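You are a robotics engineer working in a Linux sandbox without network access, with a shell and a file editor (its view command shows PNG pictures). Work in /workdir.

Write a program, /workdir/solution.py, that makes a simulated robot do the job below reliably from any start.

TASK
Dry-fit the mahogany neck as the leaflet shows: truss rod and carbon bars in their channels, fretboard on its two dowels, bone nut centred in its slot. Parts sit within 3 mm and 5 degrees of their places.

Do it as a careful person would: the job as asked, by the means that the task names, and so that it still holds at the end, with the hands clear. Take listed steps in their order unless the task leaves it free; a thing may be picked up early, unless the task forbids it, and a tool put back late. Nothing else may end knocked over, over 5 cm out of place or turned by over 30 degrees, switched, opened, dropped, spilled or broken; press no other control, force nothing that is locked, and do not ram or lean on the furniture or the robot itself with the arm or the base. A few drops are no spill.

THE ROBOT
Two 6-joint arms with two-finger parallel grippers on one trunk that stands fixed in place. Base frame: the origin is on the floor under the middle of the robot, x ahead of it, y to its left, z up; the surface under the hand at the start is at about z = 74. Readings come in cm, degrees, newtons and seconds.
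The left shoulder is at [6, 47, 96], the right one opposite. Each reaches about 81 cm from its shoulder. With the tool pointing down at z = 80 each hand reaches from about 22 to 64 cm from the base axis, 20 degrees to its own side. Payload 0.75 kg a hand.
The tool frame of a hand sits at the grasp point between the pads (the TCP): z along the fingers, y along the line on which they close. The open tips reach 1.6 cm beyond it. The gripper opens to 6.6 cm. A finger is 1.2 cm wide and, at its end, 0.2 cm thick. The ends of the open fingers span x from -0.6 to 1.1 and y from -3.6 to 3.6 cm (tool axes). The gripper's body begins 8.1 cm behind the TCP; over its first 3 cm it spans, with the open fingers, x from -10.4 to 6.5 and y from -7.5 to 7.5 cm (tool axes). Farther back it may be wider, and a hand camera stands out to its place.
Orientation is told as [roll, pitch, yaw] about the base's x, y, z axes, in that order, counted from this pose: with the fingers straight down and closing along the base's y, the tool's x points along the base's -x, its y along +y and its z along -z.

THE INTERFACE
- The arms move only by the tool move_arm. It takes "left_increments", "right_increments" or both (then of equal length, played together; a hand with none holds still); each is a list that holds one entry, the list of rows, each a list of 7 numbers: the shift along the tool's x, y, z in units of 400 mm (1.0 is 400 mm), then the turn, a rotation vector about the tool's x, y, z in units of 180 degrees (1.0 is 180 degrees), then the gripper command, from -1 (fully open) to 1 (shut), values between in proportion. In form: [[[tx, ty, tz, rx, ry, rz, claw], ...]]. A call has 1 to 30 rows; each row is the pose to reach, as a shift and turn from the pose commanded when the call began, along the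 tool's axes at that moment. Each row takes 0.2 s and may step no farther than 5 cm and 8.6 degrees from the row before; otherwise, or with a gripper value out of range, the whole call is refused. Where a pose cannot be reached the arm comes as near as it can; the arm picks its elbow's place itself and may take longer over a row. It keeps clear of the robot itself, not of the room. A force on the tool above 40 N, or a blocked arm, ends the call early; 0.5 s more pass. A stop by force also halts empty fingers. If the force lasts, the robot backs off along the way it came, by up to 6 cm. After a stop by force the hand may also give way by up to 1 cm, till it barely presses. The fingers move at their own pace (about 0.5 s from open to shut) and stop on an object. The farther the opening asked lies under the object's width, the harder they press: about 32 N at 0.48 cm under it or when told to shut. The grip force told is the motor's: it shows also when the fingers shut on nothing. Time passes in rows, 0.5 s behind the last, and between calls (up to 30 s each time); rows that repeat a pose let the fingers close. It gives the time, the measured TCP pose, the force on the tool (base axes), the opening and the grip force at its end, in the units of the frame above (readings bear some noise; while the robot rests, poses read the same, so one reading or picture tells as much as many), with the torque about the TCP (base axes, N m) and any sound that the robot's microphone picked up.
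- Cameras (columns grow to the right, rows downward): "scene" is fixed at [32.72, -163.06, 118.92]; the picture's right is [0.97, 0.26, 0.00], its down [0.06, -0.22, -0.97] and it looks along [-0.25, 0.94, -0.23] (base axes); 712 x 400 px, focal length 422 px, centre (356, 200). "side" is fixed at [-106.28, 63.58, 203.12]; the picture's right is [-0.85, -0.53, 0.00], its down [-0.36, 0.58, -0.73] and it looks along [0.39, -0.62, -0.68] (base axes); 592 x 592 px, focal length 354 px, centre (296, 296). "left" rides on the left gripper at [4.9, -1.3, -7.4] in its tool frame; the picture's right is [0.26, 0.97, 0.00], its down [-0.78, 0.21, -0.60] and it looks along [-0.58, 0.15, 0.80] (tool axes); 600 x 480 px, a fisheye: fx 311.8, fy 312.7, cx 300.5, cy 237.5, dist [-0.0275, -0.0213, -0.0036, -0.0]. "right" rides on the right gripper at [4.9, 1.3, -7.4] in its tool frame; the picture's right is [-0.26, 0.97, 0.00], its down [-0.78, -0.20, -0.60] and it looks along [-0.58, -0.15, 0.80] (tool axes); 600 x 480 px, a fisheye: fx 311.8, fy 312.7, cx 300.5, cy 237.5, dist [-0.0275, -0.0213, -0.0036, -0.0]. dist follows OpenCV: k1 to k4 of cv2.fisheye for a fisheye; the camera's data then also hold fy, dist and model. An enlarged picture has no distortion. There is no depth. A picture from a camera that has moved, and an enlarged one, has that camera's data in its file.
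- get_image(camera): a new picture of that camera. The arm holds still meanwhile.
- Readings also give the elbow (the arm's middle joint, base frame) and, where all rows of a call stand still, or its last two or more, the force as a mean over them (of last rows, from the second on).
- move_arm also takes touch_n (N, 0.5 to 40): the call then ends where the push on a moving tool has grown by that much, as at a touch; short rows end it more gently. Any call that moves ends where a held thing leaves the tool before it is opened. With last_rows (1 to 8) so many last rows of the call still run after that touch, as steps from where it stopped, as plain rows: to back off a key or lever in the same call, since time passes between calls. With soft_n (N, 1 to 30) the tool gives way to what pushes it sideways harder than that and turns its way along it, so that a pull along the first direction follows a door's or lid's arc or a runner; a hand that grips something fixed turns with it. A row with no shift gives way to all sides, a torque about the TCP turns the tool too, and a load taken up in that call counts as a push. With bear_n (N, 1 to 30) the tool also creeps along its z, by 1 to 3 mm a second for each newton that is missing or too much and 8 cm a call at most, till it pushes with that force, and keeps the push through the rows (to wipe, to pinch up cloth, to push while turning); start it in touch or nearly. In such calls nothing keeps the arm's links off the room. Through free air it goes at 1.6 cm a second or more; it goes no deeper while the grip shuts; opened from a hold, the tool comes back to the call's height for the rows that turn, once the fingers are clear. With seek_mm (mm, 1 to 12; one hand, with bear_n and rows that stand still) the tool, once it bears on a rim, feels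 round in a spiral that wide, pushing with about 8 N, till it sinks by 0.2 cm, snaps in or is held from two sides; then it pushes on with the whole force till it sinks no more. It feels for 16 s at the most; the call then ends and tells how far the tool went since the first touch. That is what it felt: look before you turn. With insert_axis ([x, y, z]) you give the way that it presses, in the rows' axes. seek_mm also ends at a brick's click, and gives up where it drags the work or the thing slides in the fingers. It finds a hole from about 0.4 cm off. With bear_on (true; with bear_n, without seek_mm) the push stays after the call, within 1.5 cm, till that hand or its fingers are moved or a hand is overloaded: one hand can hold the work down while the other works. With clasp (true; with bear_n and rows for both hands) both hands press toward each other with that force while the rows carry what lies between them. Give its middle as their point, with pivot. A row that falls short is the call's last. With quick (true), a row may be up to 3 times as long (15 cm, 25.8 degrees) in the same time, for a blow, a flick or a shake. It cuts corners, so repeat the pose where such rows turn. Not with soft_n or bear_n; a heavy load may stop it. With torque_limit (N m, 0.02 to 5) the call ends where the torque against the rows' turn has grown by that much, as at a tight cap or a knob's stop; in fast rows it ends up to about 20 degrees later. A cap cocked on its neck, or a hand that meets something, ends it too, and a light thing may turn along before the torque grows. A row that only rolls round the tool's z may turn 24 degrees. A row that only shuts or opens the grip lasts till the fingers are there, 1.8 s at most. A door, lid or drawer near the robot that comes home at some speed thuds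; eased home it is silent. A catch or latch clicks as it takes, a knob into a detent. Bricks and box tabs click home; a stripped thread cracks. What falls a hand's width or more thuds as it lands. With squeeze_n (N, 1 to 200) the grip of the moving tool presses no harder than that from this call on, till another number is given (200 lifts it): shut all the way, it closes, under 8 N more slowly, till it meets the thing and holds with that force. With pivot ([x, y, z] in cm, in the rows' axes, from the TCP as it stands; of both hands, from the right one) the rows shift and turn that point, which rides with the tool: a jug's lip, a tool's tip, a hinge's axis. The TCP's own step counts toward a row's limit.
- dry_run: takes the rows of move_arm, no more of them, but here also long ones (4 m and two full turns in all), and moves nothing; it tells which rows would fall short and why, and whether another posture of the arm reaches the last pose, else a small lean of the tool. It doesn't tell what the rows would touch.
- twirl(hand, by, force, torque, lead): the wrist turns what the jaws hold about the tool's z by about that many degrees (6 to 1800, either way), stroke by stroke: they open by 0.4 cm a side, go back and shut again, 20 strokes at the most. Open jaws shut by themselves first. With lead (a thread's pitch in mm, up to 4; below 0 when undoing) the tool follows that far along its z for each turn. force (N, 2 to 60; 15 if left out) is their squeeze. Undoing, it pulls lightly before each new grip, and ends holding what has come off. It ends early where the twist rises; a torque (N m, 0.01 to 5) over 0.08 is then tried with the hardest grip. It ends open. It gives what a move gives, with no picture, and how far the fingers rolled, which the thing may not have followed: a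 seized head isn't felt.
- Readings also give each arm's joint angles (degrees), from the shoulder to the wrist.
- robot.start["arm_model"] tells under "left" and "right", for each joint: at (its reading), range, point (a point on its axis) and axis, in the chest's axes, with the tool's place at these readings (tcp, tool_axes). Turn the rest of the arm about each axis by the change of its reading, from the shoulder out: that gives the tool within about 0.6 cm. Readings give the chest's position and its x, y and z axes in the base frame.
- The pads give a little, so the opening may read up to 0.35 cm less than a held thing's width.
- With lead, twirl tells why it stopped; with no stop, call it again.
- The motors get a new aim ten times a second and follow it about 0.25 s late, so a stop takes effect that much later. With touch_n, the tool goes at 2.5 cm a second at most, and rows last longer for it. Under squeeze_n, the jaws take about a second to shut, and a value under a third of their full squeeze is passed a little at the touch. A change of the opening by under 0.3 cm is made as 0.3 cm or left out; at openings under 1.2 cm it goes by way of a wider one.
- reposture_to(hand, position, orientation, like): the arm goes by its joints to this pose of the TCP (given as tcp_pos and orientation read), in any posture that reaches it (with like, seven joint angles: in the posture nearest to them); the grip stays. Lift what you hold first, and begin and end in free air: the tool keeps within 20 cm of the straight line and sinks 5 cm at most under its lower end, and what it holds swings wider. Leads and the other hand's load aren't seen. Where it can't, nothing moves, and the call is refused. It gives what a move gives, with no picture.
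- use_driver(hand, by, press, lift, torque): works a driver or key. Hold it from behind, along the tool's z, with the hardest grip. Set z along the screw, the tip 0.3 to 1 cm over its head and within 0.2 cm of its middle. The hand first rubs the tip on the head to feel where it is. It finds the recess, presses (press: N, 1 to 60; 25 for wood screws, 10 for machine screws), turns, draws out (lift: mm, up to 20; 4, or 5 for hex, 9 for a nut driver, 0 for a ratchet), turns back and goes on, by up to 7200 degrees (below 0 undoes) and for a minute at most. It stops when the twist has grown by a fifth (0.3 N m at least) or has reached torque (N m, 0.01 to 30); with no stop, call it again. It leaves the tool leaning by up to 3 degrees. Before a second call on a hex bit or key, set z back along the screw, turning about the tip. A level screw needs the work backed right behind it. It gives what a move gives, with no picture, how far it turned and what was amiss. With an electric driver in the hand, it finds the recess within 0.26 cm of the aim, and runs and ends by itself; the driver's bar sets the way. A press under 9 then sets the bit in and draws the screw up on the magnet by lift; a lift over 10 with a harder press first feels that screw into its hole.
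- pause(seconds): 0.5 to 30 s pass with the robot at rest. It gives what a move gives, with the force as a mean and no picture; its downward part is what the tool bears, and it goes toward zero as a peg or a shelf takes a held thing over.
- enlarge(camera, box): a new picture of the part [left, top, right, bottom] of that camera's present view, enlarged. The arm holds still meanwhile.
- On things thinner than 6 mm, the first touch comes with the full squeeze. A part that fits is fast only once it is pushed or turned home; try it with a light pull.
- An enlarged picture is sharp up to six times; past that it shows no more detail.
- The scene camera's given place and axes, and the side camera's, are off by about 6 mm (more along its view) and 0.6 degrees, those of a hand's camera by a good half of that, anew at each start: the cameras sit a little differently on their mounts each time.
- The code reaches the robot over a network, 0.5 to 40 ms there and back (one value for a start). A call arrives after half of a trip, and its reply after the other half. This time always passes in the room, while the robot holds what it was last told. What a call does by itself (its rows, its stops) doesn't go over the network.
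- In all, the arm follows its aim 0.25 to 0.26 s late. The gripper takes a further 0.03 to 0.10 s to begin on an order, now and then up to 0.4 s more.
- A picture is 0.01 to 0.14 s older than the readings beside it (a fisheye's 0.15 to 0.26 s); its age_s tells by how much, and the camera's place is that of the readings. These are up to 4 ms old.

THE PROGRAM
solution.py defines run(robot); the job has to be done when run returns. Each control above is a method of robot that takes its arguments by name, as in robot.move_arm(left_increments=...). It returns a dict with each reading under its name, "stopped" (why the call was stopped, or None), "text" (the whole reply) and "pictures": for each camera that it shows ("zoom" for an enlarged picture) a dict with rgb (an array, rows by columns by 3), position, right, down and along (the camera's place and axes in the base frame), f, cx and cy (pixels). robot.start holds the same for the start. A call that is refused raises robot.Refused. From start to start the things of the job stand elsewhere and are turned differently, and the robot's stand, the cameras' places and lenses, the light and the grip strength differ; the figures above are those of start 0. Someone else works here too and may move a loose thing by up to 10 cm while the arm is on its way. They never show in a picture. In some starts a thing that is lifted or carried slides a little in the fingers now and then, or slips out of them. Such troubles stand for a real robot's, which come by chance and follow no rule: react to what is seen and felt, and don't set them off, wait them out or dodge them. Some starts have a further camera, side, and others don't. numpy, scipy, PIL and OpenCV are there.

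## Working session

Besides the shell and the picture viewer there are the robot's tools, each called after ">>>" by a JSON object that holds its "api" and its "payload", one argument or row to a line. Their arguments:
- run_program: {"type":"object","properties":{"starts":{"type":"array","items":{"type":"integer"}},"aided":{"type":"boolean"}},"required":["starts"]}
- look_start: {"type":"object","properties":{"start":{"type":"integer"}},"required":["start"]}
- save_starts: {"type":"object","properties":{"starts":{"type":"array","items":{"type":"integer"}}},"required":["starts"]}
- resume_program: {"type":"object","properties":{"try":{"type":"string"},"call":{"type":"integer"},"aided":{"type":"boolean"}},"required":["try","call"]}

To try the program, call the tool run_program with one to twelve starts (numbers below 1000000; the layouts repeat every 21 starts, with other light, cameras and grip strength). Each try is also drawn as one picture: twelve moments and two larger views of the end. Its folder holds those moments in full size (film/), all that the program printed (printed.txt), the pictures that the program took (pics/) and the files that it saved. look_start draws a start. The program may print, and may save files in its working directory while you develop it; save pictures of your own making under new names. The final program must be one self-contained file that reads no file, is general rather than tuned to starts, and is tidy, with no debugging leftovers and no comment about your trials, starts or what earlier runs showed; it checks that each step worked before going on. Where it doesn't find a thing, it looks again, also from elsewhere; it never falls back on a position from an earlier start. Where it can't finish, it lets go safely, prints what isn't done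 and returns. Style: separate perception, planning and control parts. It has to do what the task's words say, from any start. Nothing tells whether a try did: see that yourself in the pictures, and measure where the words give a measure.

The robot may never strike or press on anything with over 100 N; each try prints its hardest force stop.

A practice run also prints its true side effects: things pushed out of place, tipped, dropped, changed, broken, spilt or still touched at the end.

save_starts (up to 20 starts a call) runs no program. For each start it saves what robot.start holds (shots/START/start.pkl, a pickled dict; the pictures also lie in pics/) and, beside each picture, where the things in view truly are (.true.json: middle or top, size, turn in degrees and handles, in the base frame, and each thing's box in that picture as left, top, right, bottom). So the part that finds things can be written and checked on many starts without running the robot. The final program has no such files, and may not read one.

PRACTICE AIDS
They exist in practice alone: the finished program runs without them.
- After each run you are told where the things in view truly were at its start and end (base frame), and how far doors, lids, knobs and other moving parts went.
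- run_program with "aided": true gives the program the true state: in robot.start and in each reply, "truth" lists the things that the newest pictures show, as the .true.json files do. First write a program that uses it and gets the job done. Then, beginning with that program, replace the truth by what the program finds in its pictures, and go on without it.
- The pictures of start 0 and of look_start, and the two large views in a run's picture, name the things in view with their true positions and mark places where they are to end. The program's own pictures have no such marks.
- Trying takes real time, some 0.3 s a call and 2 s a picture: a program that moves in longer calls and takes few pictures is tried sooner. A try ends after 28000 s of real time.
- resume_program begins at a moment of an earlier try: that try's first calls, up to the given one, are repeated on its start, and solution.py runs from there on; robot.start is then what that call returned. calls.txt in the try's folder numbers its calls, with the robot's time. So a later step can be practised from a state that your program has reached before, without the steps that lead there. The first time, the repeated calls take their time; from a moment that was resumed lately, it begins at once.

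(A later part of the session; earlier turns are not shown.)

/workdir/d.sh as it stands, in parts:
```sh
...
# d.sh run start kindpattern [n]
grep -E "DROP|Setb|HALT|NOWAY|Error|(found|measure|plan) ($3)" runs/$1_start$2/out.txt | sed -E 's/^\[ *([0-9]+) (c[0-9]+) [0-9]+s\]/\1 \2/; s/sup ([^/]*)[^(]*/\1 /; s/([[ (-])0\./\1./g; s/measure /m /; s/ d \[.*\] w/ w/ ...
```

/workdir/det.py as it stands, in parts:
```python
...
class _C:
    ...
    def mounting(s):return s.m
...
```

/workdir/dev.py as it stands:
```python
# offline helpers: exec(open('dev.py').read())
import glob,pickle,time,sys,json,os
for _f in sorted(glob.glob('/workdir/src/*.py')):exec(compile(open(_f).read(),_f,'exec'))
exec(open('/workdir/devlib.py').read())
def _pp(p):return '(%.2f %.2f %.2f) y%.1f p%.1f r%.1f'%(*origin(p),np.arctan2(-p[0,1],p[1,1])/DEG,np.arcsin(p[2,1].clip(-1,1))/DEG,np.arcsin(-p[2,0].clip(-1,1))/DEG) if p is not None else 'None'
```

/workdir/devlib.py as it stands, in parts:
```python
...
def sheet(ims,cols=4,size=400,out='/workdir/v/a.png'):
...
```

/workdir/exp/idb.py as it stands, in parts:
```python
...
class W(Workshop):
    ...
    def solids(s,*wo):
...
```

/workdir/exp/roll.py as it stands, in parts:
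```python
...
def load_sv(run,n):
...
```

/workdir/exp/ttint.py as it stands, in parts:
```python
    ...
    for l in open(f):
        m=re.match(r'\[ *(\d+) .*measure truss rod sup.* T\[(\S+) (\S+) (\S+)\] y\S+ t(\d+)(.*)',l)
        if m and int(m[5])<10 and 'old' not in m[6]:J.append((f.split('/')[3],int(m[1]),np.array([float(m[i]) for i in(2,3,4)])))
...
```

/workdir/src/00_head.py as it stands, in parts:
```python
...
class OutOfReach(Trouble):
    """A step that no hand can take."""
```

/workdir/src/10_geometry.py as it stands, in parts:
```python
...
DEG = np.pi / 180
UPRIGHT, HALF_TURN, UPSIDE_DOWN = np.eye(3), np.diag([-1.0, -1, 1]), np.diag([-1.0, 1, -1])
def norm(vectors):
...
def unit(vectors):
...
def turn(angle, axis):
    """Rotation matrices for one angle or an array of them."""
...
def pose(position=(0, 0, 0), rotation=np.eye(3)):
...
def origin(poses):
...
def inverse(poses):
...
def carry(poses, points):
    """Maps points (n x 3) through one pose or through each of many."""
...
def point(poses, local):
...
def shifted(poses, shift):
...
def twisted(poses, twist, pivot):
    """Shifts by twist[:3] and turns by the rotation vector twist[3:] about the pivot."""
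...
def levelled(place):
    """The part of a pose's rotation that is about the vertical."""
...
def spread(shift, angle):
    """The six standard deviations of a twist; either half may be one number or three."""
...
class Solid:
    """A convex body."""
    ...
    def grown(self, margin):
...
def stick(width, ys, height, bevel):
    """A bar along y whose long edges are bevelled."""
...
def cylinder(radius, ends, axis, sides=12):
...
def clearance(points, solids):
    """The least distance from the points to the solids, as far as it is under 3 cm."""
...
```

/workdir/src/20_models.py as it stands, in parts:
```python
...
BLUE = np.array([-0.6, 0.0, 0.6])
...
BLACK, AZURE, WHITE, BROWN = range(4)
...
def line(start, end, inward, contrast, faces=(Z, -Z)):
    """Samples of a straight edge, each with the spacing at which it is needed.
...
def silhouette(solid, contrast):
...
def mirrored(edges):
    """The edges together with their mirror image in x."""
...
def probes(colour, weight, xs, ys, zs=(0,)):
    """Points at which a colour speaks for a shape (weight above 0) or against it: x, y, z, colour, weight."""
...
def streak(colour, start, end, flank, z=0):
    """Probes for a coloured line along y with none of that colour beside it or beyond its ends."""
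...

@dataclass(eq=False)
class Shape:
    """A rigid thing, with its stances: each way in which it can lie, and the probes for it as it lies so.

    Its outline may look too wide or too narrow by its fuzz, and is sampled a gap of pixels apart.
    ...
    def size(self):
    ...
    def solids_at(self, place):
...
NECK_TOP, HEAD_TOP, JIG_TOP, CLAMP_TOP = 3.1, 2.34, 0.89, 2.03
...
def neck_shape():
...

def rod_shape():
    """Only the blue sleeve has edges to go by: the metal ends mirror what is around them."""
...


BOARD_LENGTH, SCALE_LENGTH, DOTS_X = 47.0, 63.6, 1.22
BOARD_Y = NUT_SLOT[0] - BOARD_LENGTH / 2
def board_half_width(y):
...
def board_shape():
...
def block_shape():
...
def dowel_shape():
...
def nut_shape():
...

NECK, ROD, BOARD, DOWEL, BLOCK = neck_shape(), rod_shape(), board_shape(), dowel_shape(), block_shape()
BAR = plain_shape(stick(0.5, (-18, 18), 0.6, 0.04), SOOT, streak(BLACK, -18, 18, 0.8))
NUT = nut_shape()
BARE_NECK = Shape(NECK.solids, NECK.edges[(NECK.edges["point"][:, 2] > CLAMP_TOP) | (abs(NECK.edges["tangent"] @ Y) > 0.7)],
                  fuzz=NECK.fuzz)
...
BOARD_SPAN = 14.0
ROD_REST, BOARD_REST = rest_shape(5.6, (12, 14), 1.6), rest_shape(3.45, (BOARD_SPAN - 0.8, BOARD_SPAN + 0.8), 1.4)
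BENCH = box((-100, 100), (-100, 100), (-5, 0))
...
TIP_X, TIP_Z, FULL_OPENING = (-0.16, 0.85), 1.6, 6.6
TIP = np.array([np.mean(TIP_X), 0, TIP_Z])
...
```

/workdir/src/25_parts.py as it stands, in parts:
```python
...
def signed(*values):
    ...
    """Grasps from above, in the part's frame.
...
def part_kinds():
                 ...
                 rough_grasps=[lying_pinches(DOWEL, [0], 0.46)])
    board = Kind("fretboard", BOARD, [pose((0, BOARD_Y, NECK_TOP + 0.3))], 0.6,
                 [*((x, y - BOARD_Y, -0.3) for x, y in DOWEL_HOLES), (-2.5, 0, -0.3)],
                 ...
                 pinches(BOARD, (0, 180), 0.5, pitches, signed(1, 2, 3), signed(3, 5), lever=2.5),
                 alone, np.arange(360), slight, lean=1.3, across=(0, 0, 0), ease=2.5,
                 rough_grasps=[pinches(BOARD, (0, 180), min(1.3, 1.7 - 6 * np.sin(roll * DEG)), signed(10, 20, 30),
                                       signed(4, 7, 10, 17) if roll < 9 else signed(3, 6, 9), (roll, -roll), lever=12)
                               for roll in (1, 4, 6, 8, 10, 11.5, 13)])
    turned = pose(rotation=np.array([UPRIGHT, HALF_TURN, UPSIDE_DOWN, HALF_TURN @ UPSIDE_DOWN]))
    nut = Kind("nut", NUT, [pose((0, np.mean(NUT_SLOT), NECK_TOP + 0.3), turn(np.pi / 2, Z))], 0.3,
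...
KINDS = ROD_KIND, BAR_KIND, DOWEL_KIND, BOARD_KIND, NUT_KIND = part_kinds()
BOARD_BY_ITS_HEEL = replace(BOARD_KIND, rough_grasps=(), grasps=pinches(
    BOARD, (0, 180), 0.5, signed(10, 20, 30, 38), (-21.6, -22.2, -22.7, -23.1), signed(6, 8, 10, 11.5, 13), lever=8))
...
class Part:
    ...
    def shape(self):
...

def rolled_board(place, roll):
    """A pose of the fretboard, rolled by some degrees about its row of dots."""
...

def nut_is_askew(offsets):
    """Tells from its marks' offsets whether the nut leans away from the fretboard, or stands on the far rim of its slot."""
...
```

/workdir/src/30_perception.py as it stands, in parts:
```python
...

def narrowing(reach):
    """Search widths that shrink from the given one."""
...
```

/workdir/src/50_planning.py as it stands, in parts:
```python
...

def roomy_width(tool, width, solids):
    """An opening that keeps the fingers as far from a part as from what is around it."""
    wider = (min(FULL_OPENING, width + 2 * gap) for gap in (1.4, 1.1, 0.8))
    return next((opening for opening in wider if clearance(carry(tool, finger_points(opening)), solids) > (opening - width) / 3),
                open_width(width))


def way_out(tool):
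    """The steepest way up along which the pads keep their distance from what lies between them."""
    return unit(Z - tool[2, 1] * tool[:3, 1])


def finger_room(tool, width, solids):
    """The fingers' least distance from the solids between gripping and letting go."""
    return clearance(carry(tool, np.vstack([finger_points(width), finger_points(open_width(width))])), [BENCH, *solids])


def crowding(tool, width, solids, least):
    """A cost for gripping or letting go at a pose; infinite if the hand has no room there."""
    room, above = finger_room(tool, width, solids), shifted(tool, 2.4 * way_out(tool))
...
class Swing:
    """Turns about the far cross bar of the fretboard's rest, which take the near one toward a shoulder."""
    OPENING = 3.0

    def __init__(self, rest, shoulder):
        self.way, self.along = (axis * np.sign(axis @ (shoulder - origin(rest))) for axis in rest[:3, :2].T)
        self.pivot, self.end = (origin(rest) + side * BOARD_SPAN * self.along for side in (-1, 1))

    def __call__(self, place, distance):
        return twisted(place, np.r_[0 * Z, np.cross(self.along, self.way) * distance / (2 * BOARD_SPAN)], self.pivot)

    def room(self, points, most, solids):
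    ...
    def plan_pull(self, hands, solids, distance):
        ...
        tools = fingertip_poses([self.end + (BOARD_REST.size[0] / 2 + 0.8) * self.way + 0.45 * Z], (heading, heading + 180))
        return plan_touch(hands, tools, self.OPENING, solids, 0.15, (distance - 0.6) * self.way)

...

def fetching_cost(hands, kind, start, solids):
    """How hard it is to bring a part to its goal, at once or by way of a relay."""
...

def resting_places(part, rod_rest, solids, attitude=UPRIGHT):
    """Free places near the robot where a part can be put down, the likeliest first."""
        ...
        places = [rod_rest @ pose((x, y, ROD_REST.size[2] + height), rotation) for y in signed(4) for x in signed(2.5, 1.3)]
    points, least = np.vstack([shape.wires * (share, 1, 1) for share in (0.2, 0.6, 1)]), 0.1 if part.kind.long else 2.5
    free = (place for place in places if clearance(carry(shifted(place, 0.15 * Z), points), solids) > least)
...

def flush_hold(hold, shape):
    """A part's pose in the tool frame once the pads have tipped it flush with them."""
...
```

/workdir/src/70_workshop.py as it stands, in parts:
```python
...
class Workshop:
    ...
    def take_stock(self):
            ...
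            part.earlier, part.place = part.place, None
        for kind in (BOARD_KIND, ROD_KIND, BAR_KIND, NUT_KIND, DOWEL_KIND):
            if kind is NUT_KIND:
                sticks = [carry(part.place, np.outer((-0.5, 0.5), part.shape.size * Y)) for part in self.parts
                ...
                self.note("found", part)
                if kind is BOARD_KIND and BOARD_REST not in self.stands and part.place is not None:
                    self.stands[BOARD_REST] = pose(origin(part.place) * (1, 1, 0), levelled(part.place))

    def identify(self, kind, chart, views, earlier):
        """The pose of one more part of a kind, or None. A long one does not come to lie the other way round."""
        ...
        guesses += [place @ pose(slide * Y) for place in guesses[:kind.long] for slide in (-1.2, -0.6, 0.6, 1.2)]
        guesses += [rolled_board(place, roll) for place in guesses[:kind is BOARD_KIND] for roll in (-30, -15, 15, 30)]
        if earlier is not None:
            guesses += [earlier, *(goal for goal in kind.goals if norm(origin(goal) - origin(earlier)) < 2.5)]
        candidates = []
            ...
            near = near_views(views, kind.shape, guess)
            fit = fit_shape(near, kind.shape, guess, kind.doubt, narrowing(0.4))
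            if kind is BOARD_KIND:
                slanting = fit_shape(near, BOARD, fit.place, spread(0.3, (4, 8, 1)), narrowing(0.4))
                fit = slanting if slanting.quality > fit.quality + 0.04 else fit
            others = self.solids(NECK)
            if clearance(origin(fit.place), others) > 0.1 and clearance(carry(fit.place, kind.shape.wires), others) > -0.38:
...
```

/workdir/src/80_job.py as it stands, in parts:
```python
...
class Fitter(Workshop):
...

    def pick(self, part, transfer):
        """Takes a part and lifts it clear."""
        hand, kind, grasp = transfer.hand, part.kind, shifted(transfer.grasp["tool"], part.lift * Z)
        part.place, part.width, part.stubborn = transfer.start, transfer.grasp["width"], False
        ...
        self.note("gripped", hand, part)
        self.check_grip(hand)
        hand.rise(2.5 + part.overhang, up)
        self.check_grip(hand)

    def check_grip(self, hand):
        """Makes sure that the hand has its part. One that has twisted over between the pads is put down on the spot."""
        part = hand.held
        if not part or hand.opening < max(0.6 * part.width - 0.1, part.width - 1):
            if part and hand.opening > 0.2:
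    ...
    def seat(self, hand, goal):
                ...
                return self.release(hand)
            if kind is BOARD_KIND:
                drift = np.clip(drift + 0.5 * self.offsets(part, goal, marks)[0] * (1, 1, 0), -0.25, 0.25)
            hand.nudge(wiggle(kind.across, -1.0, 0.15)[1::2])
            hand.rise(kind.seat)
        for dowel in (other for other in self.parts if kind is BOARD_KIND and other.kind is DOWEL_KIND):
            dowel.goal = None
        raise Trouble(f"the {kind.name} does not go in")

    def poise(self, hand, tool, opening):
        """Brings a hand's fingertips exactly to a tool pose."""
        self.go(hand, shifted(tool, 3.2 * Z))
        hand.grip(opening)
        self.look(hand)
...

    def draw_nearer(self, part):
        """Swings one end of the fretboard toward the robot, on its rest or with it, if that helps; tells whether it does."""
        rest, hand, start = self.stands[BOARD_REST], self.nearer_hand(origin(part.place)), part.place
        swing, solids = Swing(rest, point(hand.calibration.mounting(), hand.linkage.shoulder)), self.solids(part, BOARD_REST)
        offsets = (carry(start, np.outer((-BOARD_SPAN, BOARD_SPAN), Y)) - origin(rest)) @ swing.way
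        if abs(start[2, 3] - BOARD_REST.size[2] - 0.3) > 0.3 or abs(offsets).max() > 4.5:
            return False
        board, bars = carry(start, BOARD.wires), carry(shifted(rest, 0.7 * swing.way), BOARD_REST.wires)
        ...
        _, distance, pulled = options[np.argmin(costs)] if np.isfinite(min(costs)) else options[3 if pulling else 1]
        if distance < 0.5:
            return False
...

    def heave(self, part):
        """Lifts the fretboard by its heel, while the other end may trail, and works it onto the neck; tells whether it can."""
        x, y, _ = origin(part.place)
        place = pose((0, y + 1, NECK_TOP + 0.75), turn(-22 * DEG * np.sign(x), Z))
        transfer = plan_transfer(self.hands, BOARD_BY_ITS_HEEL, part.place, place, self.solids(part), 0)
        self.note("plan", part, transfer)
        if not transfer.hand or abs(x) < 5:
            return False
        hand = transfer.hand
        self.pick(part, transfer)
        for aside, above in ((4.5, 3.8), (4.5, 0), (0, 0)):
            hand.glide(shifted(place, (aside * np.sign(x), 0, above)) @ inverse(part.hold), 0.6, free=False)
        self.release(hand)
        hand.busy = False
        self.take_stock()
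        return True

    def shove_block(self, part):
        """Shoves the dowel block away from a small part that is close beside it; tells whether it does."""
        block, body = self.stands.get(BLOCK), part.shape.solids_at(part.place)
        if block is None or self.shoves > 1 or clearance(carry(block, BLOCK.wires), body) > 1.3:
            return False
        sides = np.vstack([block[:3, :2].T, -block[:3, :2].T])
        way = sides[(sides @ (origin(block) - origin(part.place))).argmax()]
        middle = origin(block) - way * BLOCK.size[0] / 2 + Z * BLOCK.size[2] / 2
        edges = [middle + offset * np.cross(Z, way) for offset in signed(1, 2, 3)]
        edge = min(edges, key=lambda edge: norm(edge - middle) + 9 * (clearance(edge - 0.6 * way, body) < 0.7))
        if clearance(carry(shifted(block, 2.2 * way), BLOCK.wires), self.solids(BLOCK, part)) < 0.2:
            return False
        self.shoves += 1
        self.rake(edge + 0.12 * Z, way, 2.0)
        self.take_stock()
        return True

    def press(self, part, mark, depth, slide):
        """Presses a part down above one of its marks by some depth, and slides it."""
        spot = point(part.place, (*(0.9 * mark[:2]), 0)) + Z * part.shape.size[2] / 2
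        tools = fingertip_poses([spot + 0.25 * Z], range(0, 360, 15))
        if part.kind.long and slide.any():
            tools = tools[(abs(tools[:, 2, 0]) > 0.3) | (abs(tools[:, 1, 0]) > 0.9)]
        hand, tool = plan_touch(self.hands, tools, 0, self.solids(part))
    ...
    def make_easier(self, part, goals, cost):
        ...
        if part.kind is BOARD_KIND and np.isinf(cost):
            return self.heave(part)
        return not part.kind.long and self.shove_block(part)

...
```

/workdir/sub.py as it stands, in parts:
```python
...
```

```bash
cd /workdir && export OPENBLAS_NUM_THREADS=1 && python3 - <<'EOF'
from sub import *
# board identification
sub('30','def narrowing(reach):','''def fit_board(views, guess):
    """Fits the fretboard as it lies level or, if that is clearly better, as it leans on something."""
    level = fit_shape(views, BOARD, guess, BOARD_KIND.doubt, narrowing(0.4))
    leaning = fit_shape(views, BOARD, level.place, spread(0.3, (4, 8, 1)), narrowing(0.9))
    return leaning if leaning.quality > level.quality + 0.08 else level


def narrowing(reach):''')
cut('70','        guesses += [rolled_board','        if earlier is not None:\n            guesses','')
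cut('70','            fit = fit_shape(near, kind.shape, guess, kind.doubt, narrowing(0.4))\n','            others = self.solids(NECK)','''            fit = fit_board(near, guess) if kind is BOARD_KIND else fit_shape(near, kind.shape, guess, kind.doubt, narrowing(0.4))
''')
cut('25','def rolled_board','def nut_is_askew','')
sub('25','alone, np.arange(360), slight, lean=1.3','alone, np.arange(360), 2 * slight, lean=1.3')
# finger room
cut('50','def finger_room','def crowding','''def finger_room(tool, width, solids):
    """The fingers' least distance from the solids between gripping and letting go. Open ones may brush the bench."""
    shut, opened = (carry(tool, finger_points(opening)) for opening in (width, open_width(width)))
    return min(clearance(shut, [BENCH, *solids]), clearance(opened, solids), clearance(opened, [BENCH]) + 0.2)


''')
cut('50','def roomy_width','def way_out','''def roomy_width(tool, width, solids):
    """An opening that keeps the fingers as far from a part as from what is around it."""
    for opening in (min(FULL_OPENING, width + 2 * gap) for gap in (1.4, 1.1, 0.8)):
        fingers = carry(tool, finger_points(opening))
        if clearance(fingers, solids) > (opening - width) / 3 and clearance(fingers, [BENCH]) > 0:
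            return opening
    return open_width(width)


''')
EOF
cat > exp/l7b.py <<'EOF'
exec(open('/workdir/dev.py').read())
def load_state(run,c=None):
    f=sorted(glob.glob(f'/workdir/runs/{run}/dbg/state_*.pkl'),key=lambda f:int(f.split('_')[-1][:-4]));f=f[0] if c is None else [x for x in f if int(x.split('_')[-1][:-4])<=c][-1]
    S=pickle.load(open(f,'rb'))
    class R:start=pickle.load(open(f'/workdir/runs/{run}/dbg/start.pkl','rb'))
    w=Fitter(R)
    for h,d in zip(w.hands,S['hands']):vars(h.calibration).update(d.pop('cal'));vars(h).update(d)
    for p,(a,b) in zip(w.parts,S['parts']):p.place,p.goal=a,b
    w.leaflet=Solid(S['leaflet']);w.stands={s:p for s,p in zip((BLOCK,ROD_REST,BOARD_REST),S['stands']) if p is not None}
    return w
if __name__=='__main__':
 for run in ('043_start154','043_start175','042_start112','042_start133'):
    w=load_state(run,850);b=w.parts[5];h=w.hands[0];rest=w.stands[BOARD_REST];P=pose(origin(b.place)*(1,1,0)+1.7*Z,levelled(b.place))
    print(run,'board',_pp(b.place),'rest',_pp(rest),'shoulder',point(h.calibration.mounting(),h.linkage.shoulder).round(1))
    sw=Swing(rest,point(h.calibration.mounting(),h.linkage.shoulder));S=w.solids(b,BOARD_REST)
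    for d in (4,5,5.5,6,6.5):
        Q=sw(P,d);Sr=S+BOARD_REST.solids_at(sw(rest,d));o=[]
        for roll in(13,15,17,19,21):
            G=pinches(BOARD,(0,180),.3,signed(10,15,20,25,30),-np.arange(0,15,1.),(roll,-roll),lever=12)
            T=Q@G['tool'];q=h.calibration.joints(T);ok=np.isfinite(strain(q))
            r=np.array([finger_room(t,wd,Sr) for t,wd in zip(T[ok],G['width'][ok])]);good=r>.03
            off=point(G['tool'][ok][good],TIP)[:,1]
            o+=['r%d %d/%d %s'%(roll,good.sum(),ok.sum(),'off %.0f..%.0f'%(off.max(),off.min()) if good.any() else 'room %.2f'%r.max(initial=-9))]
        print('  d',d,_pp(Q)[:26],'clear %.1f'%clearance(carry(sw(rest,d),BOARD_REST.wires),NECK.solids),*o,sep=' | ')
EOF
python3 exp/l7b.py
```

```text
043_start154 board (11.99 -13.24 1.66) y3.7 p-0.0 r6.5 rest (11.99 -13.24 0.00) y3.7 p0.0 r-0.0 shoulder [-58.  -31.8  22.2]
  d | 4 | (9.99 -13.23 1.70) y-4.5 p | clear 0.4 | r13 0/0 room -9.00 | r15 0/0 room -9.00 | r17 0/0 room -9.00 | r19 0/0 room -9.00 | r21 0/15 room -0.46
  d | 5 | (9.49 -13.18 1.70) y-6.6 p | clear -0.4 | r13 0/0 room -9.00 | r15 0/0 room -9.00 | r17 0/11 room -0.50 | r19 0/49 room -0.51 | r21 0/85 room -0.52
  d | 5.5 | (9.25 -13.15 1.70) y-7.6 p | clear -0.4 | r13 0/0 room -9.00 | r15 0/8 room -0.66 | r17 0/45 room -0.61 | r19 0/81 room -0.59 | r21 0/112 room -0.50
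  d | 6 | (9.00 -13.11 1.70) y-8.6 p | clear -0.5 | r13 0/7 room -0.73 | r15 0/42 room -0.63 | r17 0/74 room -0.62 | r19 0/104 room -0.65 | r21 0/131 room -0.60
  d | 6.5 | (8.75 -13.07 1.70) y-9.6 p | clear -0.5 | r13 0/38 room -0.81 | r15 0/69 room -0.67 | r17 0/94 room -0.73 | r19 0/122 room -0.72 | r21 0/145 room -0.72
043_start175 board (11.92 -13.29 1.71) y3.8 p0.1 r1.5 rest (11.92 -13.25 0.00) y3.9 p0.0 r-0.0 shoulder [-58.  -31.7  22. ]
  d | 4 | (9.91 -13.28 1.70) y-4.4 p | clear 0.4 | r13 0/0 room -9.00 | r15 0/0 room -9.00 | r17 0/0 room -9.00 | r19 0/0 room -9.00 | r21 0/12 room -0.45
  d | 5 | (9.42 -13.23 1.70) y-6.4 p | clear -0.4 | r13 0/0 room -9.00 | r15 0/0 room -9.00 | r17 0/7 room -0.67 | r19 0/43 room -0.59 | r21 0/86 room -0.45
  d | 5.5 | (9.17 -13.20 1.70) y-7.5 p | clear -0.4 | r13 0/0 room -9.00 | r15 0/5 room -0.74 | r17 0/42 room -0.69 | r19 0/78 room -0.67 | r21 0/111 room -0.52
  d | 6 | (8.92 -13.17 1.70) y-8.5 p | clear -0.5 | r13 0/2 room -0.97 | r15 0/40 room -0.72 | r17 0/73 room -0.77 | r19 0/100 room -0.74 | r21 0/129 room -0.69
  d | 6.5 | (8.67 -13.13 1.70) y-9.5 p | clear -0.5 | r13 0/37 room -0.88 | r15 0/65 room -0.83 | r17 0/95 room -0.75 | r19 0/119 room -0.72 | r21 0/148 room -0.67
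042_start112 board (10.53 -13.30 1.56) y-2.8 p0.2 r1.0 rest (10.49 -13.23 0.00) y-2.6 p0.0 r-0.0 shoulder [-57.7 -31.8  22.1]
  d | 4 | (8.54 -13.07 1.70) y-10.9  | clear -0.5 | r13 0/77 room -0.72 | r15 0/101 room -0.65 | r17 0/125 room -0.65 | r19 0/147 room -0.69 | r21 0/168 room -0.66
  d | 5 | (8.05 -12.97 1.70) y-13.0  | clear -0.5 | r13 0/108 room -0.70 | r15 0/130 room -0.75 | r17 0/150 room -0.77 | r19 0/172 room -0.79 | r21 0/186 room -0.87
  d | 5.5 | (7.80 -12.92 1.70) y-14.0  | clear -0.5 | r13 0/123 room -0.69 | r15 0/143 room -0.77 | r17 0/162 room -0.77 | r19 0/179 room -0.86 | r21 0/193 room -0.96
  d | 6 | (7.56 -12.85 1.70) y-15.0  | clear -0.5 | r13 0/134 room -0.70 | r15 0/155 room -0.76 | r17 0/172 room -0.81 | r19 0/186 room -0.86 | r21 0/198 room -1.01
  d | 6.5 | (7.32 -12.79 1.70) y-16.1  | clear -0.5 | r13 0/144 room -0.80 | r15 0/162 room -0.80 | r17 0/179 room -0.90 | r19 0/192 room -1.00 | r21 0/203 room -1.02
042_start133 board (11.92 -13.24 1.66) y3.8 p0.0 r1.1 rest (11.92 -13.24 0.00) y3.8 p0.0 r-0.0 shoulder [-57.9 -31.6  22.1]
  d | 4 | (9.92 -13.23 1.70) y-4.3 p | clear 0.4 | r13 0/0 room -9.00 | r15 0/0 room -9.00 | r17 0/0 room -9.00 | r19 0/0 room -9.00 | r21 0/20 room -0.46
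  d | 5 | (9.42 -13.19 1.70) y-6.4 p | clear -0.4 | r13 0/0 room -9.00 | r15 0/0 room -9.00 | r17 0/13 room -0.55 | r19 0/53 room -0.55 | r21 0/94 room -0.43
  d | 5.5 | (9.17 -13.16 1.70) y-7.4 p | clear -0.4 | r13 0/0 room -9.00 | r15 0/9 room -0.70 | r17 0/52 room -0.60 | r19 0/88 room -0.57 | r21 0/118 room -0.51
  d | 6 | (8.93 -13.12 1.70) y-8.4 p | clear -0.5 | r13 0/7 room -0.82 | r15 0/48 room -0.71 | r17 0/80 room -0.64 | r19 0/110 room -0.69 | r21 0/138 room -0.67
  d | 6.5 | (8.68 -13.08 1.70) y-9.5 p | clear -0.5 | r13 0/41 room -0.80 | r15 0/74 room -0.72 | r17 0/102 room -0.75 | r19 0/130 room -0.72 | r21 0/155 room -0.67
```

```bash
cd /workdir && export OPENBLAS_NUM_THREADS=1 && for s in 126 128 129 131 132 134 135 139 143 148 175; do echo "== $s"; grep -E "found truss|gripped|DROP truss" runs/043_start$s/out.txt | sed -E 's/^\[ *([0-9]+) (c[0-9]+) [0-9]+s\]/\1/; s/truss rod//' | awk '/found/{print; n=0} /DROP/{print} /gripped/{if(n<1)print; n++}' | head -9 | tr '\n' ';' | cut -c1-420; echo; done; python3 - <<'EOF'
exec(open('/workdir/exp/l7b.py').read().split("if __name__")[0])
for s in (126,128,129,131,132,134,135,139,143,148,175):
    w=load_state(f'043_start{s}');R=w.stands.get(ROD_REST)
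    if R is None:continue
    print(s,_pp(R)[:30],[ (inverse(R)@p.place)[:3,3].round(2).tolist() for p in w.parts[:3] if p.place is not None])
EOF
```

```text
== 126
26 found  (-10.96 -13.44 1.89) y1.1 p0.0 r0.2;51 gripped 0.52 33N;51 DROP  2 0.7 tip [-0.5 -11.03 5.5];71 found  (-8.85 -12.60 0.50) y0.9 p0.0 r0.1;96 gripped 0.52 33N;

== 128
26 found  (-10.17 -5.21 1.90) y6.9 p0.1 r0.1;51 gripped 0.53 24N;51 DROP  2 0.5 tip [0.02 -11.04 6.69];71 found  (-10.16 -5.25 1.84) y6.9 p0.2 r-0.9;96 gripped 0.87 24N;138 found  (-10.30 -5.11 1.73) y6.7 p0.1 r-1.6;163 gripped 0.87 24N;282 found  (-0.02 -11.68 3.27) y0.3 p-0.2 r0.2;350 found  (0.04 -11.56 3.19) y0.1 p0.4 r0.4;

== 129
26 found  (-10.37 -6.44 1.91) y6.5 p0.0 r0.2;51 gripped 0.51 33N;51 DROP  2 0.85 tip [-0.48 -10.94 5.46];71 found  (-6.51 -8.69 0.49) y1.3 p-0.1 r0.1;96 gripped 0.51 33N;

== 131
26 found  (-8.11 -6.22 1.88) y-2.7 p0.1 r-0.0;51 gripped 0.56 26N;55 DROP  3 0.5 tip [0.12 -10.52 5.31];75 found  (0.00 -10.99 2.75) y0.0 p-0.2 r0.1;143 found  (0.03 -10.80 2.99) y0.0 p0.1 r-0.0;191 gripped 0.40 26N;

== 132
26 found  (-11.51 -7.83 1.88) y-0.6 p0.0 r-0.1;51 gripped 0.52 33N;51 DROP  2 1.0 tip [0.03 -10.61 5.43];51 DROP  4 0.3 tip [-0.12 -10.7 6.84];71 found  (-6.17 -9.55 0.56) y-0.2 p0.1 r0.2;96 gripped 0.52 33N;

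== 134
26 found  (-11.68 -4.54 1.86) y1.0 p0.1 r0.2;51 gripped 0.55 22N;95 found  (0.01 -13.46 2.73) y0.0 p0.1 r-1.7;131 gripped 0.40 22N;

== 135
26 found  (-10.51 -9.59 1.90) y4.9 p-0.0 r0.4;51 gripped 0.54 31N;51 DROP  2 0.93 tip [-0.26 -10.82 5.34];71 found  (-7.07 -10.21 0.44) y1.7 p-0.3 r-0.1;96 gripped 0.83 31N;124 found  (-7.05 -10.20 0.49) y1.8 p-0.2 r0.9;149 gripped 0.83 31N;209 found  (-6.91 -9.98 0.40) y1.9 p-0.3 r0.6;234 gripped 0.83 31N;

== 139
26 found  (-9.52 -7.64 1.90) y0.1 p0.0 r0.3;51 gripped 0.53 29N;55 DROP  4 0.4 tip [0.42 -10.39 5.34];75 found  (-0.01 -11.04 2.79) y0.0 p-0.0 r0.0;129 gripped 0.39 29N;

== 143
26 found  (-10.14 -8.26 1.92) y-2.3 p-0.0 r0.3;51 gripped 0.53 32N;51 DROP  2 0.3 tip [-0.11 -10.83 6.62];71 found  (-10.22 -8.49 1.89) y-2.3 p-0.1 r0.9;96 gripped 0.87 32N;234 found  (-10.28 -9.82 1.89) y-2.4 p-0.1 r0.5;259 gripped 0.88 32N;391 found  (-10.48 -11.14 1.87) y-2.2 p0.2 r0.2;416 gripped 0.88 32N;

== 148
26 found  (-8.77 -9.50 1.90) y-4.4 p0.1 r0.0;51 gripped 0.53 30N;129 found  (0.01 -10.61 3.31) y-0.1 p-0.2 r-0.1;167 gripped 0.38 30N;

== 175
28 found  (-8.53 -6.58 1.86) y3.5 p0.0 r0.0;53 gripped 0.53 29N;57 DROP  4 0.9 tip [0.31 -10.37 5.38];77 found  (-0.01 -10.93 3.23) y-0.0 p-0.2 r0.0;145 found  (0.03 -10.72 3.09) y0.0 p0.0 r0.0;193 gripped 0.39 29N;

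126 (-15.15 -13.50 0.00) y1.2 p-0. [[4.19, -0.03, 1.89], [-4.21, -0.0, 1.7], [-0.0, -0.04, 1.71]]
128 (-14.29 -5.64 0.00) y6.9 p-0.0 [[4.14, -0.07, 1.9], [-4.23, 0.03, 1.68], [-0.04, 0.03, 1.71]]
129 (-14.54 -6.86 0.00) y6.5 p-0.0 [[4.19, -0.06, 1.9], [-4.23, -0.02, 1.72], [-0.02, -0.02, 1.73]]
131 (-12.27 -6.01 0.00) y-2.8 p-0. [[4.17, -0.01, 1.88], [-4.23, 0.02, 1.64], [-0.03, 0.02, 1.66]]
132 (-15.65 -7.80 0.00) y-0.6 p0.0 [[4.14, 0.01, 1.88], [-4.28, 0.07, 1.71], [-0.06, 0.03, 1.69]]
134 (-15.89 -4.63 -0.00) y1.0 p0.0 [[4.21, 0.02, 1.86], [-4.21, 0.04, 1.64], [0.01, 0.01, 1.65]]
135 (-14.69 -9.91 0.00) y4.9 p-0.0 [[4.18, -0.04, 1.89], [-4.21, 0.02, 1.68], [0.0, -0.01, 1.67]]
139 (-13.71 -7.59 0.00) y0.0 p-0.0 [[4.19, -0.05, 1.89], [0.0, -0.01, 1.67], [-4.2, -0.0, 1.67]]
143 (-14.29 -8.05 0.00) y-2.3 p0.0 [[4.15, -0.05, 1.92], [-4.24, 0.0, 1.71], [-0.03, -0.01, 1.71]]
148 (-12.95 -9.17 0.00) y-4.3 p0.0 [[4.19, -0.01, 1.9], [-4.22, 0.04, 1.67], [0.01, 0.02, 1.67]]
175 (-12.69 -6.82 0.00) y3.5 p0.0  [[4.17, -0.01, 1.86], [-4.24, -0.0, 1.65], [-0.01, -0.02, 1.65]]
```

```bash
cd /workdir && export OPENBLAS_NUM_THREADS=1 && python3 - <<'EOF'
exec(open('/workdir/exp/l7b.py').read().split("if __name__")[0])
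exec(open('/workdir/exp/roll.py').read().split("if __name__")[0].split('\n',1)[1])
ims=[]
for run,n in(('043_start134',9),('043_start126',2)):
    w=load_state(run);R=w.stands[ROD_REST];V,S=load_sv(run,n)
    for yy in(13,-13):
        c=point(R,(2.5,yy,1.6))
        sc=[(v.focal/norm(v.eye-c)*abs(unit(v.eye-c)[1])) if np.all((v.pixels(c)>60)&(v.pixels(c)<(v.width-60,v.height-60))) and unit(c-v.eye)@v.place[:3,2]>.6 else 0 for v in V]
        v=V[int(np.argmax(sc))];p=v.pixels(c).astype(int);h=int(5*v.focal/norm(v.eye-c))
        im=v.picture['rgb'][max(0,p[1]-h):p[1]+h,max(0,p[0]-h):p[0]+h];ims.append(cv2.resize(im,(450,450),interpolation=cv2.INTER_CUBIC))
sheet(ims,2,450)
EOF
```

```text
(no output)
```

View /workdir/v/a.png

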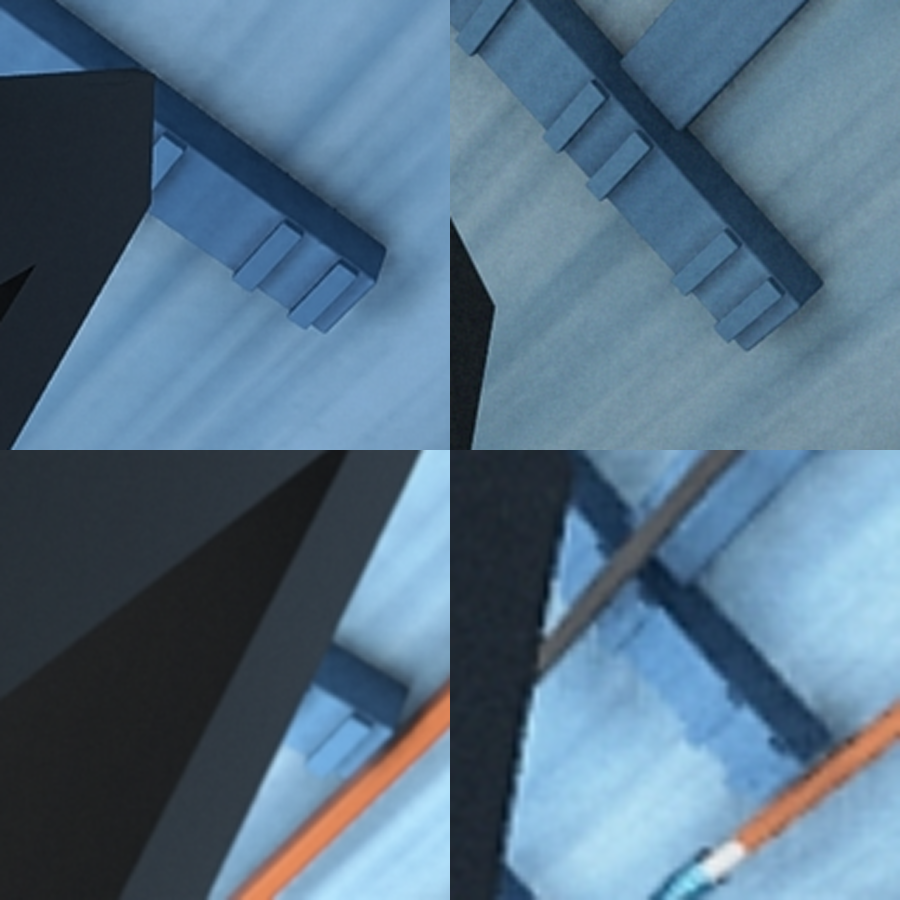

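```bash
cd /workdir && export OPENBLAS_NUM_THREADS=1 && python3 - <<'EOF'
from sub import *
# --- lying rod
cut('20','def rod_shape():','BOARD_LENGTH, SCALE','''def rod_shape(width, height):
    """Only the blue sleeve has edges to go by: the metal ends mirror what is around them."""
    sleeve, x, z = (-16.75, 20.0), width / 2, height / 2
    body, brass = stick(width, sleeve, height, 0.1), cylinder(0.45, (-21.4, -18.4), Y)
    ends = [stick(width, ys, height, 0.1) for ys in ((-18.4, sleeve[0]), (sleeve[1], 21.4))]
    edges = silhouette(body, BLUE)
    edges = [edges[abs(edges["tangent"] @ Y) > 0.9]]
    for y, inward in zip(sleeve, (Y, -Y)):
        edges.append(line((0.03 - x, y, z), (x - 0.03, y, z), inward, BLUE, (Z, 0 * Z)))
        edges.append(mirrored(line((x, y, 0.05 - z), (x, y, z - 0.05), inward, BLUE, (X, 0 * X))))
    marks = np.vstack([streak(AZURE, *sleeve, 0.9), probes(BROWN, 0.2, [0], np.linspace(-21, -18.8, 8))])
    return Shape([body, *ends, brass], np.concatenate(edges), [(UPRIGHT, marks)], tint=BLUE)


''')
sub('20','NECK, ROD, BOARD, DOWEL, BLOCK = neck_shape(), rod_shape(), board_shape(), dowel_shape(), block_shape()\n',
 'NECK, BOARD, DOWEL, NUT, BLOCK = neck_shape(), board_shape(), dowel_shape(), nut_shape(), block_shape()\nROD, LYING_ROD = rod_shape(0.6, 0.9), rod_shape(0.9, 0.6)\n')
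sub('20','NUT = nut_shape()\n','')
sub('25','''@dataclass(eq=False)
class Kind:''','''def corner_pinches(shape, roll):
    """Grasps across either diagonal of a long part, with the hand rolled by some degrees."""
    level = pinches(shape, (0, 180), 0.87, signed(10, 20, 30, 38, 45), signed(1.5, 3), lever=2.5)
    grasps = np.concatenate([level, level])
    grasps["tool"] = np.concatenate([pose(rotation=turn(side * roll * DEG, Y)) @ level["tool"] for side in (-1, 1)])
    grasps["width"] += 0.1
    return grasps


@dataclass(eq=False)
class Kind:''')
cut('25','BOARD_BY_ITS_HEEL =','\n\n@dataclass(eq=False)\nclass Part','''ROD_ON_ITS_SIDE = replace(ROD_KIND, shape=LYING_ROD, grasps=corner_pinches(LYING_ROD, 39), cants=(0,))
BOARD_BY_ITS_HEEL = replace(BOARD_KIND, rough_grasps=(), grasps=pinches(
    BOARD, (0, 180), 0.5, signed(10, 20, 30), (-21.0, -21.6, -22.2, -22.7), signed(6, 8, 10, 11.5, 13), lever=8))
''')
cut('25','''                 rough_grasps=[pinches(BOARD, (0, 180), min(1.3''','    turned = pose(','''                 rough_grasps=[*deep, pinches(BOARD, (0, 180), 0.38, signed(10, 20, 30), signed(4, 8), signed(3, 5), cost=1, lever=12)])
''')
sub('25','''    board = Kind("fretboard"''','''    deep = [pinches(BOARD, (0, 180), min(1.3, 1.7 - 6 * np.sin(roll * DEG)), signed(10, 20, 30),
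                    signed(4, 7, 10, 17) if roll < 9 else signed(3, 6, 9), (roll, -roll), lever=12)
            for roll in (1, 4, 6, 8, 10, 11.5, 13)]
    board = Kind("fretboard"''')
# --- planning
sub('50','''    """Turns about the far cross bar of the fretboard's rest, which take the near one toward a shoulder."""
    OPENING = 3.0

    def __init__(self, rest, shoulder):
''','''    """Turns about the far cross bar of the fretboard's rest, which take the near one toward a shoulder.

    With a drift, the whole also goes lengthwise toward that shoulder, by that share of the distance.
    """
    OPENING = 3.0

    def __init__(self, rest, shoulder, drift=0.0):
        self.drift = drift
''')
sub('50','''        return twisted(place, np.r_[0 * Z, np.cross(self.along, self.way) * distance / (2 * BOARD_SPAN)], self.pivot)
''','''        twist = np.r_[self.drift * self.along, np.cross(self.along, self.way) / (2 * BOARD_SPAN)]
        return twisted(place, distance * twist, self.pivot)
''')
sub('50','(distance - 0.6) * self.way)','(distance - 0.6) * self.way + distance * self.drift * self.along)')
sub('50','def fetching_cost(','''def heaving_poses(place):
    """Poses that take the fretboard's heel up, round its other end till its middle is over the neck, and down on that."""
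    half = BOARD_LENGTH / 2
    end, across = point(place, half * Y) * (1, 1, 0), turn(-np.arcsin(point(place, half * Y)[0] / half), Z)
    stages = (levelled(place), 17, 0), (across, 17, 0), (across, 0, NECK_TOP + 0.1)
    return [pose(end + height * Z, heading @ turn(-pitch * DEG, X)) @ pose((0, -half, 0.3)) for heading, pitch, height in stages]


def raking_room(place, way, solids):
    """How far the fretboard can slide along a way, up to 3 cm, without running into a solid."""
    wires, steps = carry(place, BOARD.wires), np.arange(0, 3.1, 0.25)
    least = min(0, clearance(wires, solids)) - 0.1
    return max(itertools.takewhile(lambda step: clearance(wires + step * way, solids) > least, steps))


def righting_moves(rod_rest):
    """Pairs of poses for the truss rod on its rest: on its side, and rolled nearly upright onto a flat stretch."""
    places = {x: rod_rest @ pose((x, 0, ROD_REST.size[2] + 0.4), UPRIGHT if rod_rest[1, 1] > 0 else HALF_TURN)
              for x in (-4.2, -2.3, 2.3, 4.2)}
    return [(start, places[x] @ pose(rotation=turn(roll * DEG, Y)))
            for start in places.values() for x in (-2.3, 2.3) for roll in (-80, 80)]


def fetching_cost(''')
# --- workshop: the board's rest
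sub('70','''        for kind in (BOARD_KIND, ROD_KIND, BAR_KIND, NUT_KIND, DOWEL_KIND):
''','''        rest = self.stands.pop(BOARD_REST, None) if any(part.kind is BOARD_KIND for part in loose) else None
        for kind in (BOARD_KIND, ROD_KIND, BAR_KIND, NUT_KIND, DOWEL_KIND):
''')
cut('70','''                if kind is BOARD_KIND and BOARD_REST not in self.stands''','    def identify(','''                if kind is BOARD_KIND:
                    self.place_rest(part.place, rest)

    def place_rest(self, board, earlier):
        """The fretboard's rest stays where it was, unless the fretboard is there now. At first it is hidden under that."""
        if earlier is None:
            if board is not None and lies_on_rest(board):
                self.stands[BOARD_REST] = pose(origin(board) * (1, 1, 0), levelled(board))
        elif board is None or clearance(carry(board, BOARD.wires), BOARD_REST.solids_at(earlier)) > -0.38:
            self.stands[BOARD_REST] = earlier

''')
sub('25','def nut_is_askew','''def lies_on_rest(board):
    return abs(board[2, 3] - BOARD_REST.size[2] - 0.3) < 0.35 and board[2, 2] > np.cos(9 * DEG)


def nut_is_askew''')
# --- job
cut('80','    def pick(self, part, transfer):','        hand, kind, grasp = transfer','''    def take(self, part, transfer):
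        """Grips a part where it lies."""
''')
sub('80','''        self.check_grip(hand)
        hand.rise(2.5 + part.overhang, up)
        self.check_grip(hand)
''','''        self.check_grip(hand)

    def pick(self, part, transfer):
        """Takes a part and lifts it clear."""
        self.take(part, transfer)
        transfer.hand.rise(2.5 + part.overhang, way_out(transfer.hand.tool))
        self.check_grip(transfer.hand)
''')
cut('80','    def draw_nearer(self, part):','        if distance < 0.5:','''    def draw_nearer(self, part):
        """Swings one end of the fretboard toward the robot, on its rest or with it, if that helps; tells whether it does."""
        rest, hand, start = self.stands.get(BOARD_REST), self.nearer_hand(origin(part.place)), part.place
        if rest is None or not lies_on_rest(start) or abs(point(inverse(rest), origin(start))[0]) > 4.5:
            return False
        swing, distance, pulled = plan_swing(self.hands, hand, rest, start, self.solids(part, BOARD_REST), self.rakes, self.pulled)
''')
cut('80','    def heave(self, part):','    def shove_block','''    def heave(self, part):
        """Lifts the fretboard by its heel and swings it about its other end onto the neck; tells whether it can."""
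        if part.place[1, 1] < 0.8 or not 9.5 < abs(point(part.place, Y * BOARD_LENGTH / 2)[0]) < 19:
            return False
        solids = [solid.grown(0.2) for solid in self.solids(part)]
        transfer = plan_transfer(self.hands, BOARD_BY_ITS_HEEL, part.place, heaving_poses(part.place)[-1], solids, 0)
        self.note("plan", part, transfer)
        hand = transfer.hand
        if not hand:
            return False
        self.take(part, transfer)
        for place in heaving_poses(part.place):
            hand.glide(place @ inverse(part.hold), 0.8, point(hand.tool @ part.hold, Y * BOARD_LENGTH / 2), free=False)
            self.check_grip(hand)
        self.release(hand)
        hand.busy = False
        self.take_stock()
        return True

    def rake_free(self, part):
        """Draws the fretboard toward the robot from a place where it cannot be gripped; tells whether it can."""
        side = np.sign(part.place[0, 0])
        way = -side * part.place[:3, 0]
        distance = raking_room(part.place, np.maximum(way, (-1, -1, 0)), self.solids(part))
        for y in signed(-5, -10, -15) if distance > 1 and self.rakes < 8 else ():
            with suppress(OutOfReach):
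                self.rake(point(part.place, (side * board_half_width(y), y, 0.3)), unit(way * (1, 1, 0)), distance)
                self.rakes += 1
                self.take_stock()
                return True
        return False

    def stand_up(self, hand):
        """Turns the held truss rod, which lies on its side, upright: it is taken anew on its rest with the hand leaning
        one way, and put down with the hand leaning the other way."""
        rod = hand.held
        rod.earlier, rod.place = rod.place, None
        lying = hand.held = replace(rod, kind=ROD_ON_ITS_SIDE, width=LYING_ROD.size[0])
        solids = self.solids()
        moves = righting_moves(self.stands[ROD_REST]) if ROD_REST in self.stands else ()
        transfers = (self.plan(lying, start, goal, seat=0) for start, goal in moves
                     if is_free(LYING_ROD, start, solids, 0.1) and is_free(LYING_ROD, goal, solids, 0.1)
                     and easiest_pose(hand, start, solids) is not None)
        transfer = min(transfers, key=lambda transfer: transfer.cost, default=Transfer())
        self.note("plan", lying, transfer)
        if not transfer.hand:
            raise OutOfReach("the truss rod cannot be turned upright")
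        self.set_down(hand, transfer.start)
        hand.busy = False
        self.pick(lying, transfer)
        self.set_down(transfer.hand, transfer.goal)
        rod.place, transfer.hand.busy = pose(origin(transfer.goal) - 0.1 * Z, levelled(transfer.goal)), False

''')
sub('80','            return self.heave(part)\n','            return self.heave(part) or self.rake_free(part)\n')
sub('80','''        self.pick(part, transfer)
        self.seat(''','''        self.pick(part, transfer)
        if kind is ROD_KIND and transfer.hand.opening > 0.72:
            return self.stand_up(transfer.hand)
        self.seat(''')
cut('50','    points, least = np.vstack([shape.wires * (share','def flush_hold','''    free = (place for place in places if is_free(shape, place, solids, 0.1 if part.kind.long else 2.5))
    return list(itertools.islice(free, 40))


''')
sub('50','def resting_places(','''def is_free(shape, place, solids, room):
    points = np.vstack([shape.wires * (share, 1, 1) for share in (0.2, 0.6, 1)])
    return clearance(carry(shifted(place, 0.15 * Z), points), solids) > room


def resting_places(''')
sub('50','def is_free(','''def plan_swing(hands, hand, rest, board, solids, rakes, pulled):
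    """The swing toward a hand that makes the fretboard easiest to fetch, how far it goes, and how far the rest goes along.

    If none is enough, the fretboard's heel is brought as near as can be, and out beyond the end of the jig.
    """
    shoulder = point(hand.calibration.mounting(), hand.linkage.shoulder)
    swing, wires = Swing(rest, shoulder), carry(board, BOARD.wires)
    offsets = (carry(board, np.outer((-BOARD_SPAN, BOARD_SPAN), Y)) - origin(rest)) @ swing.way
    both = np.vstack([wires, carry(shifted(rest, 0.7 * swing.way), BOARD_REST.wires)])
    raking = swing.room(wires, 3.8 - offsets.clip(0).sum(), solids)
    pulling = swing.room(both, (7.5 - pulled) * (offsets[0] < 0.4), solids)
    pulling = swing.longest_pull(hands, solids + BOARD_REST.solids_at(rest) + BOARD.solids_at(board), pulling)
    options = [(0.0, 0.0, 0.0), *((0.3 + 0.3 * rakes, share * raking, 0.0) for share in (1, 0.7)),
               *((0.8, share * pulling, share * pulling) for share in (1, 0.8))]
    costs = [effort + fetching_cost(hands, BOARD_KIND, swing(board, distance), solids + BOARD_REST.solids_at(swing(rest, along)))
             for effort, distance, along in options]
    if np.isfinite(min(costs)):
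        return swing, *options[np.argmin(costs)][1:]
    if pulling < 1.5:
        return swing, raking, 0.0
    drifting = (Swing(rest, shoulder, drift / pulling) for drift in (2.0, 1.6, 1.2, 0.8, 0.4))
    return next((other for other in drifting if other.room(wires, pulling, solids) > pulling - 0.25), swing), pulling, pulling


def is_free(''')
EOF
sed -n '/def draw_nearer/,/def heave/p' src/80_job.py; python3 mock.py 154 board quiet cal=043_start154 2>&1 | cut -c1-200 | tail -20
```

```text
    def draw_nearer(self, part):
        """Swings one end of the fretboard toward the robot, on its rest or with it, if that helps; tells whether it does."""
        rest, hand, start = self.stands.get(BOARD_REST), self.nearer_hand(origin(part.place)), part.place
        if rest is None or not lies_on_rest(start) or abs(point(inverse(rest), origin(start))[0]) > 4.5:
            return False
        swing, distance, pulled = plan_swing(self.hands, hand, rest, start, self.solids(part, BOARD_REST), self.rakes, self.pulled)
        if distance < 0.5:
            return False
        hand = self.pull(swing, distance) if pulled else self.rake_board(start, swing, distance)
        if not hand:
            return False
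        self.rakes, self.pulled = self.rakes + (not pulled), self.pulled + pulled
        self.stands[BOARD_REST] = swing(rest, pulled)
        part.place, *others = (swing(start, share * distance) for share in (1, 0.8, 0.6, 0.4, 0.2, 0))
        self.measure(hand, part, np.array(part.kind.marks), part.kind.slack, spread(0.5, 1.5), origin(part.place), others)
        if pulled:
            rest = part.place @ inverse(start) @ rest
            self.stands[BOARD_REST] = pose(origin(rest) * (1, 1, 0), levelled(rest))
        return True

    def heave(self, part):
[  1 c0 2s] plan fretboard NONE
[  2 c0 2s] plan fretboard NONE
Setback: the fretboard is out of reach.
[  3 c0 4s] plan fretboard NONE
[  4 c0 4s] plan fretboard NONE
Setback: the fretboard is out of reach.
[  5 c0 5s] plan fretboard NONE
[  6 c0 5s] plan fretboard NONE
Setback: the fretboard is out of reach.
[  7 c0 7s] plan fretboard NONE
[  8 c0 7s] plan fretboard NONE
Setback: the fretboard is out of reach.
[  9 c0 8s] plan fretboard NONE
[ 10 c0 8s] plan fretboard NONE
Setback: the fretboard is out of reach.
[ 11 c0 10s] plan fretboard NONE
[ 12 c0 10s] plan fretboard NONE
Setback: the fretboard is out of reach.
Not fitted: fretboard, nut.
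MOCK 154 calls 27 pics 3 t 40 seated [1, 1, 1, 1, 1, 0, 0]
```

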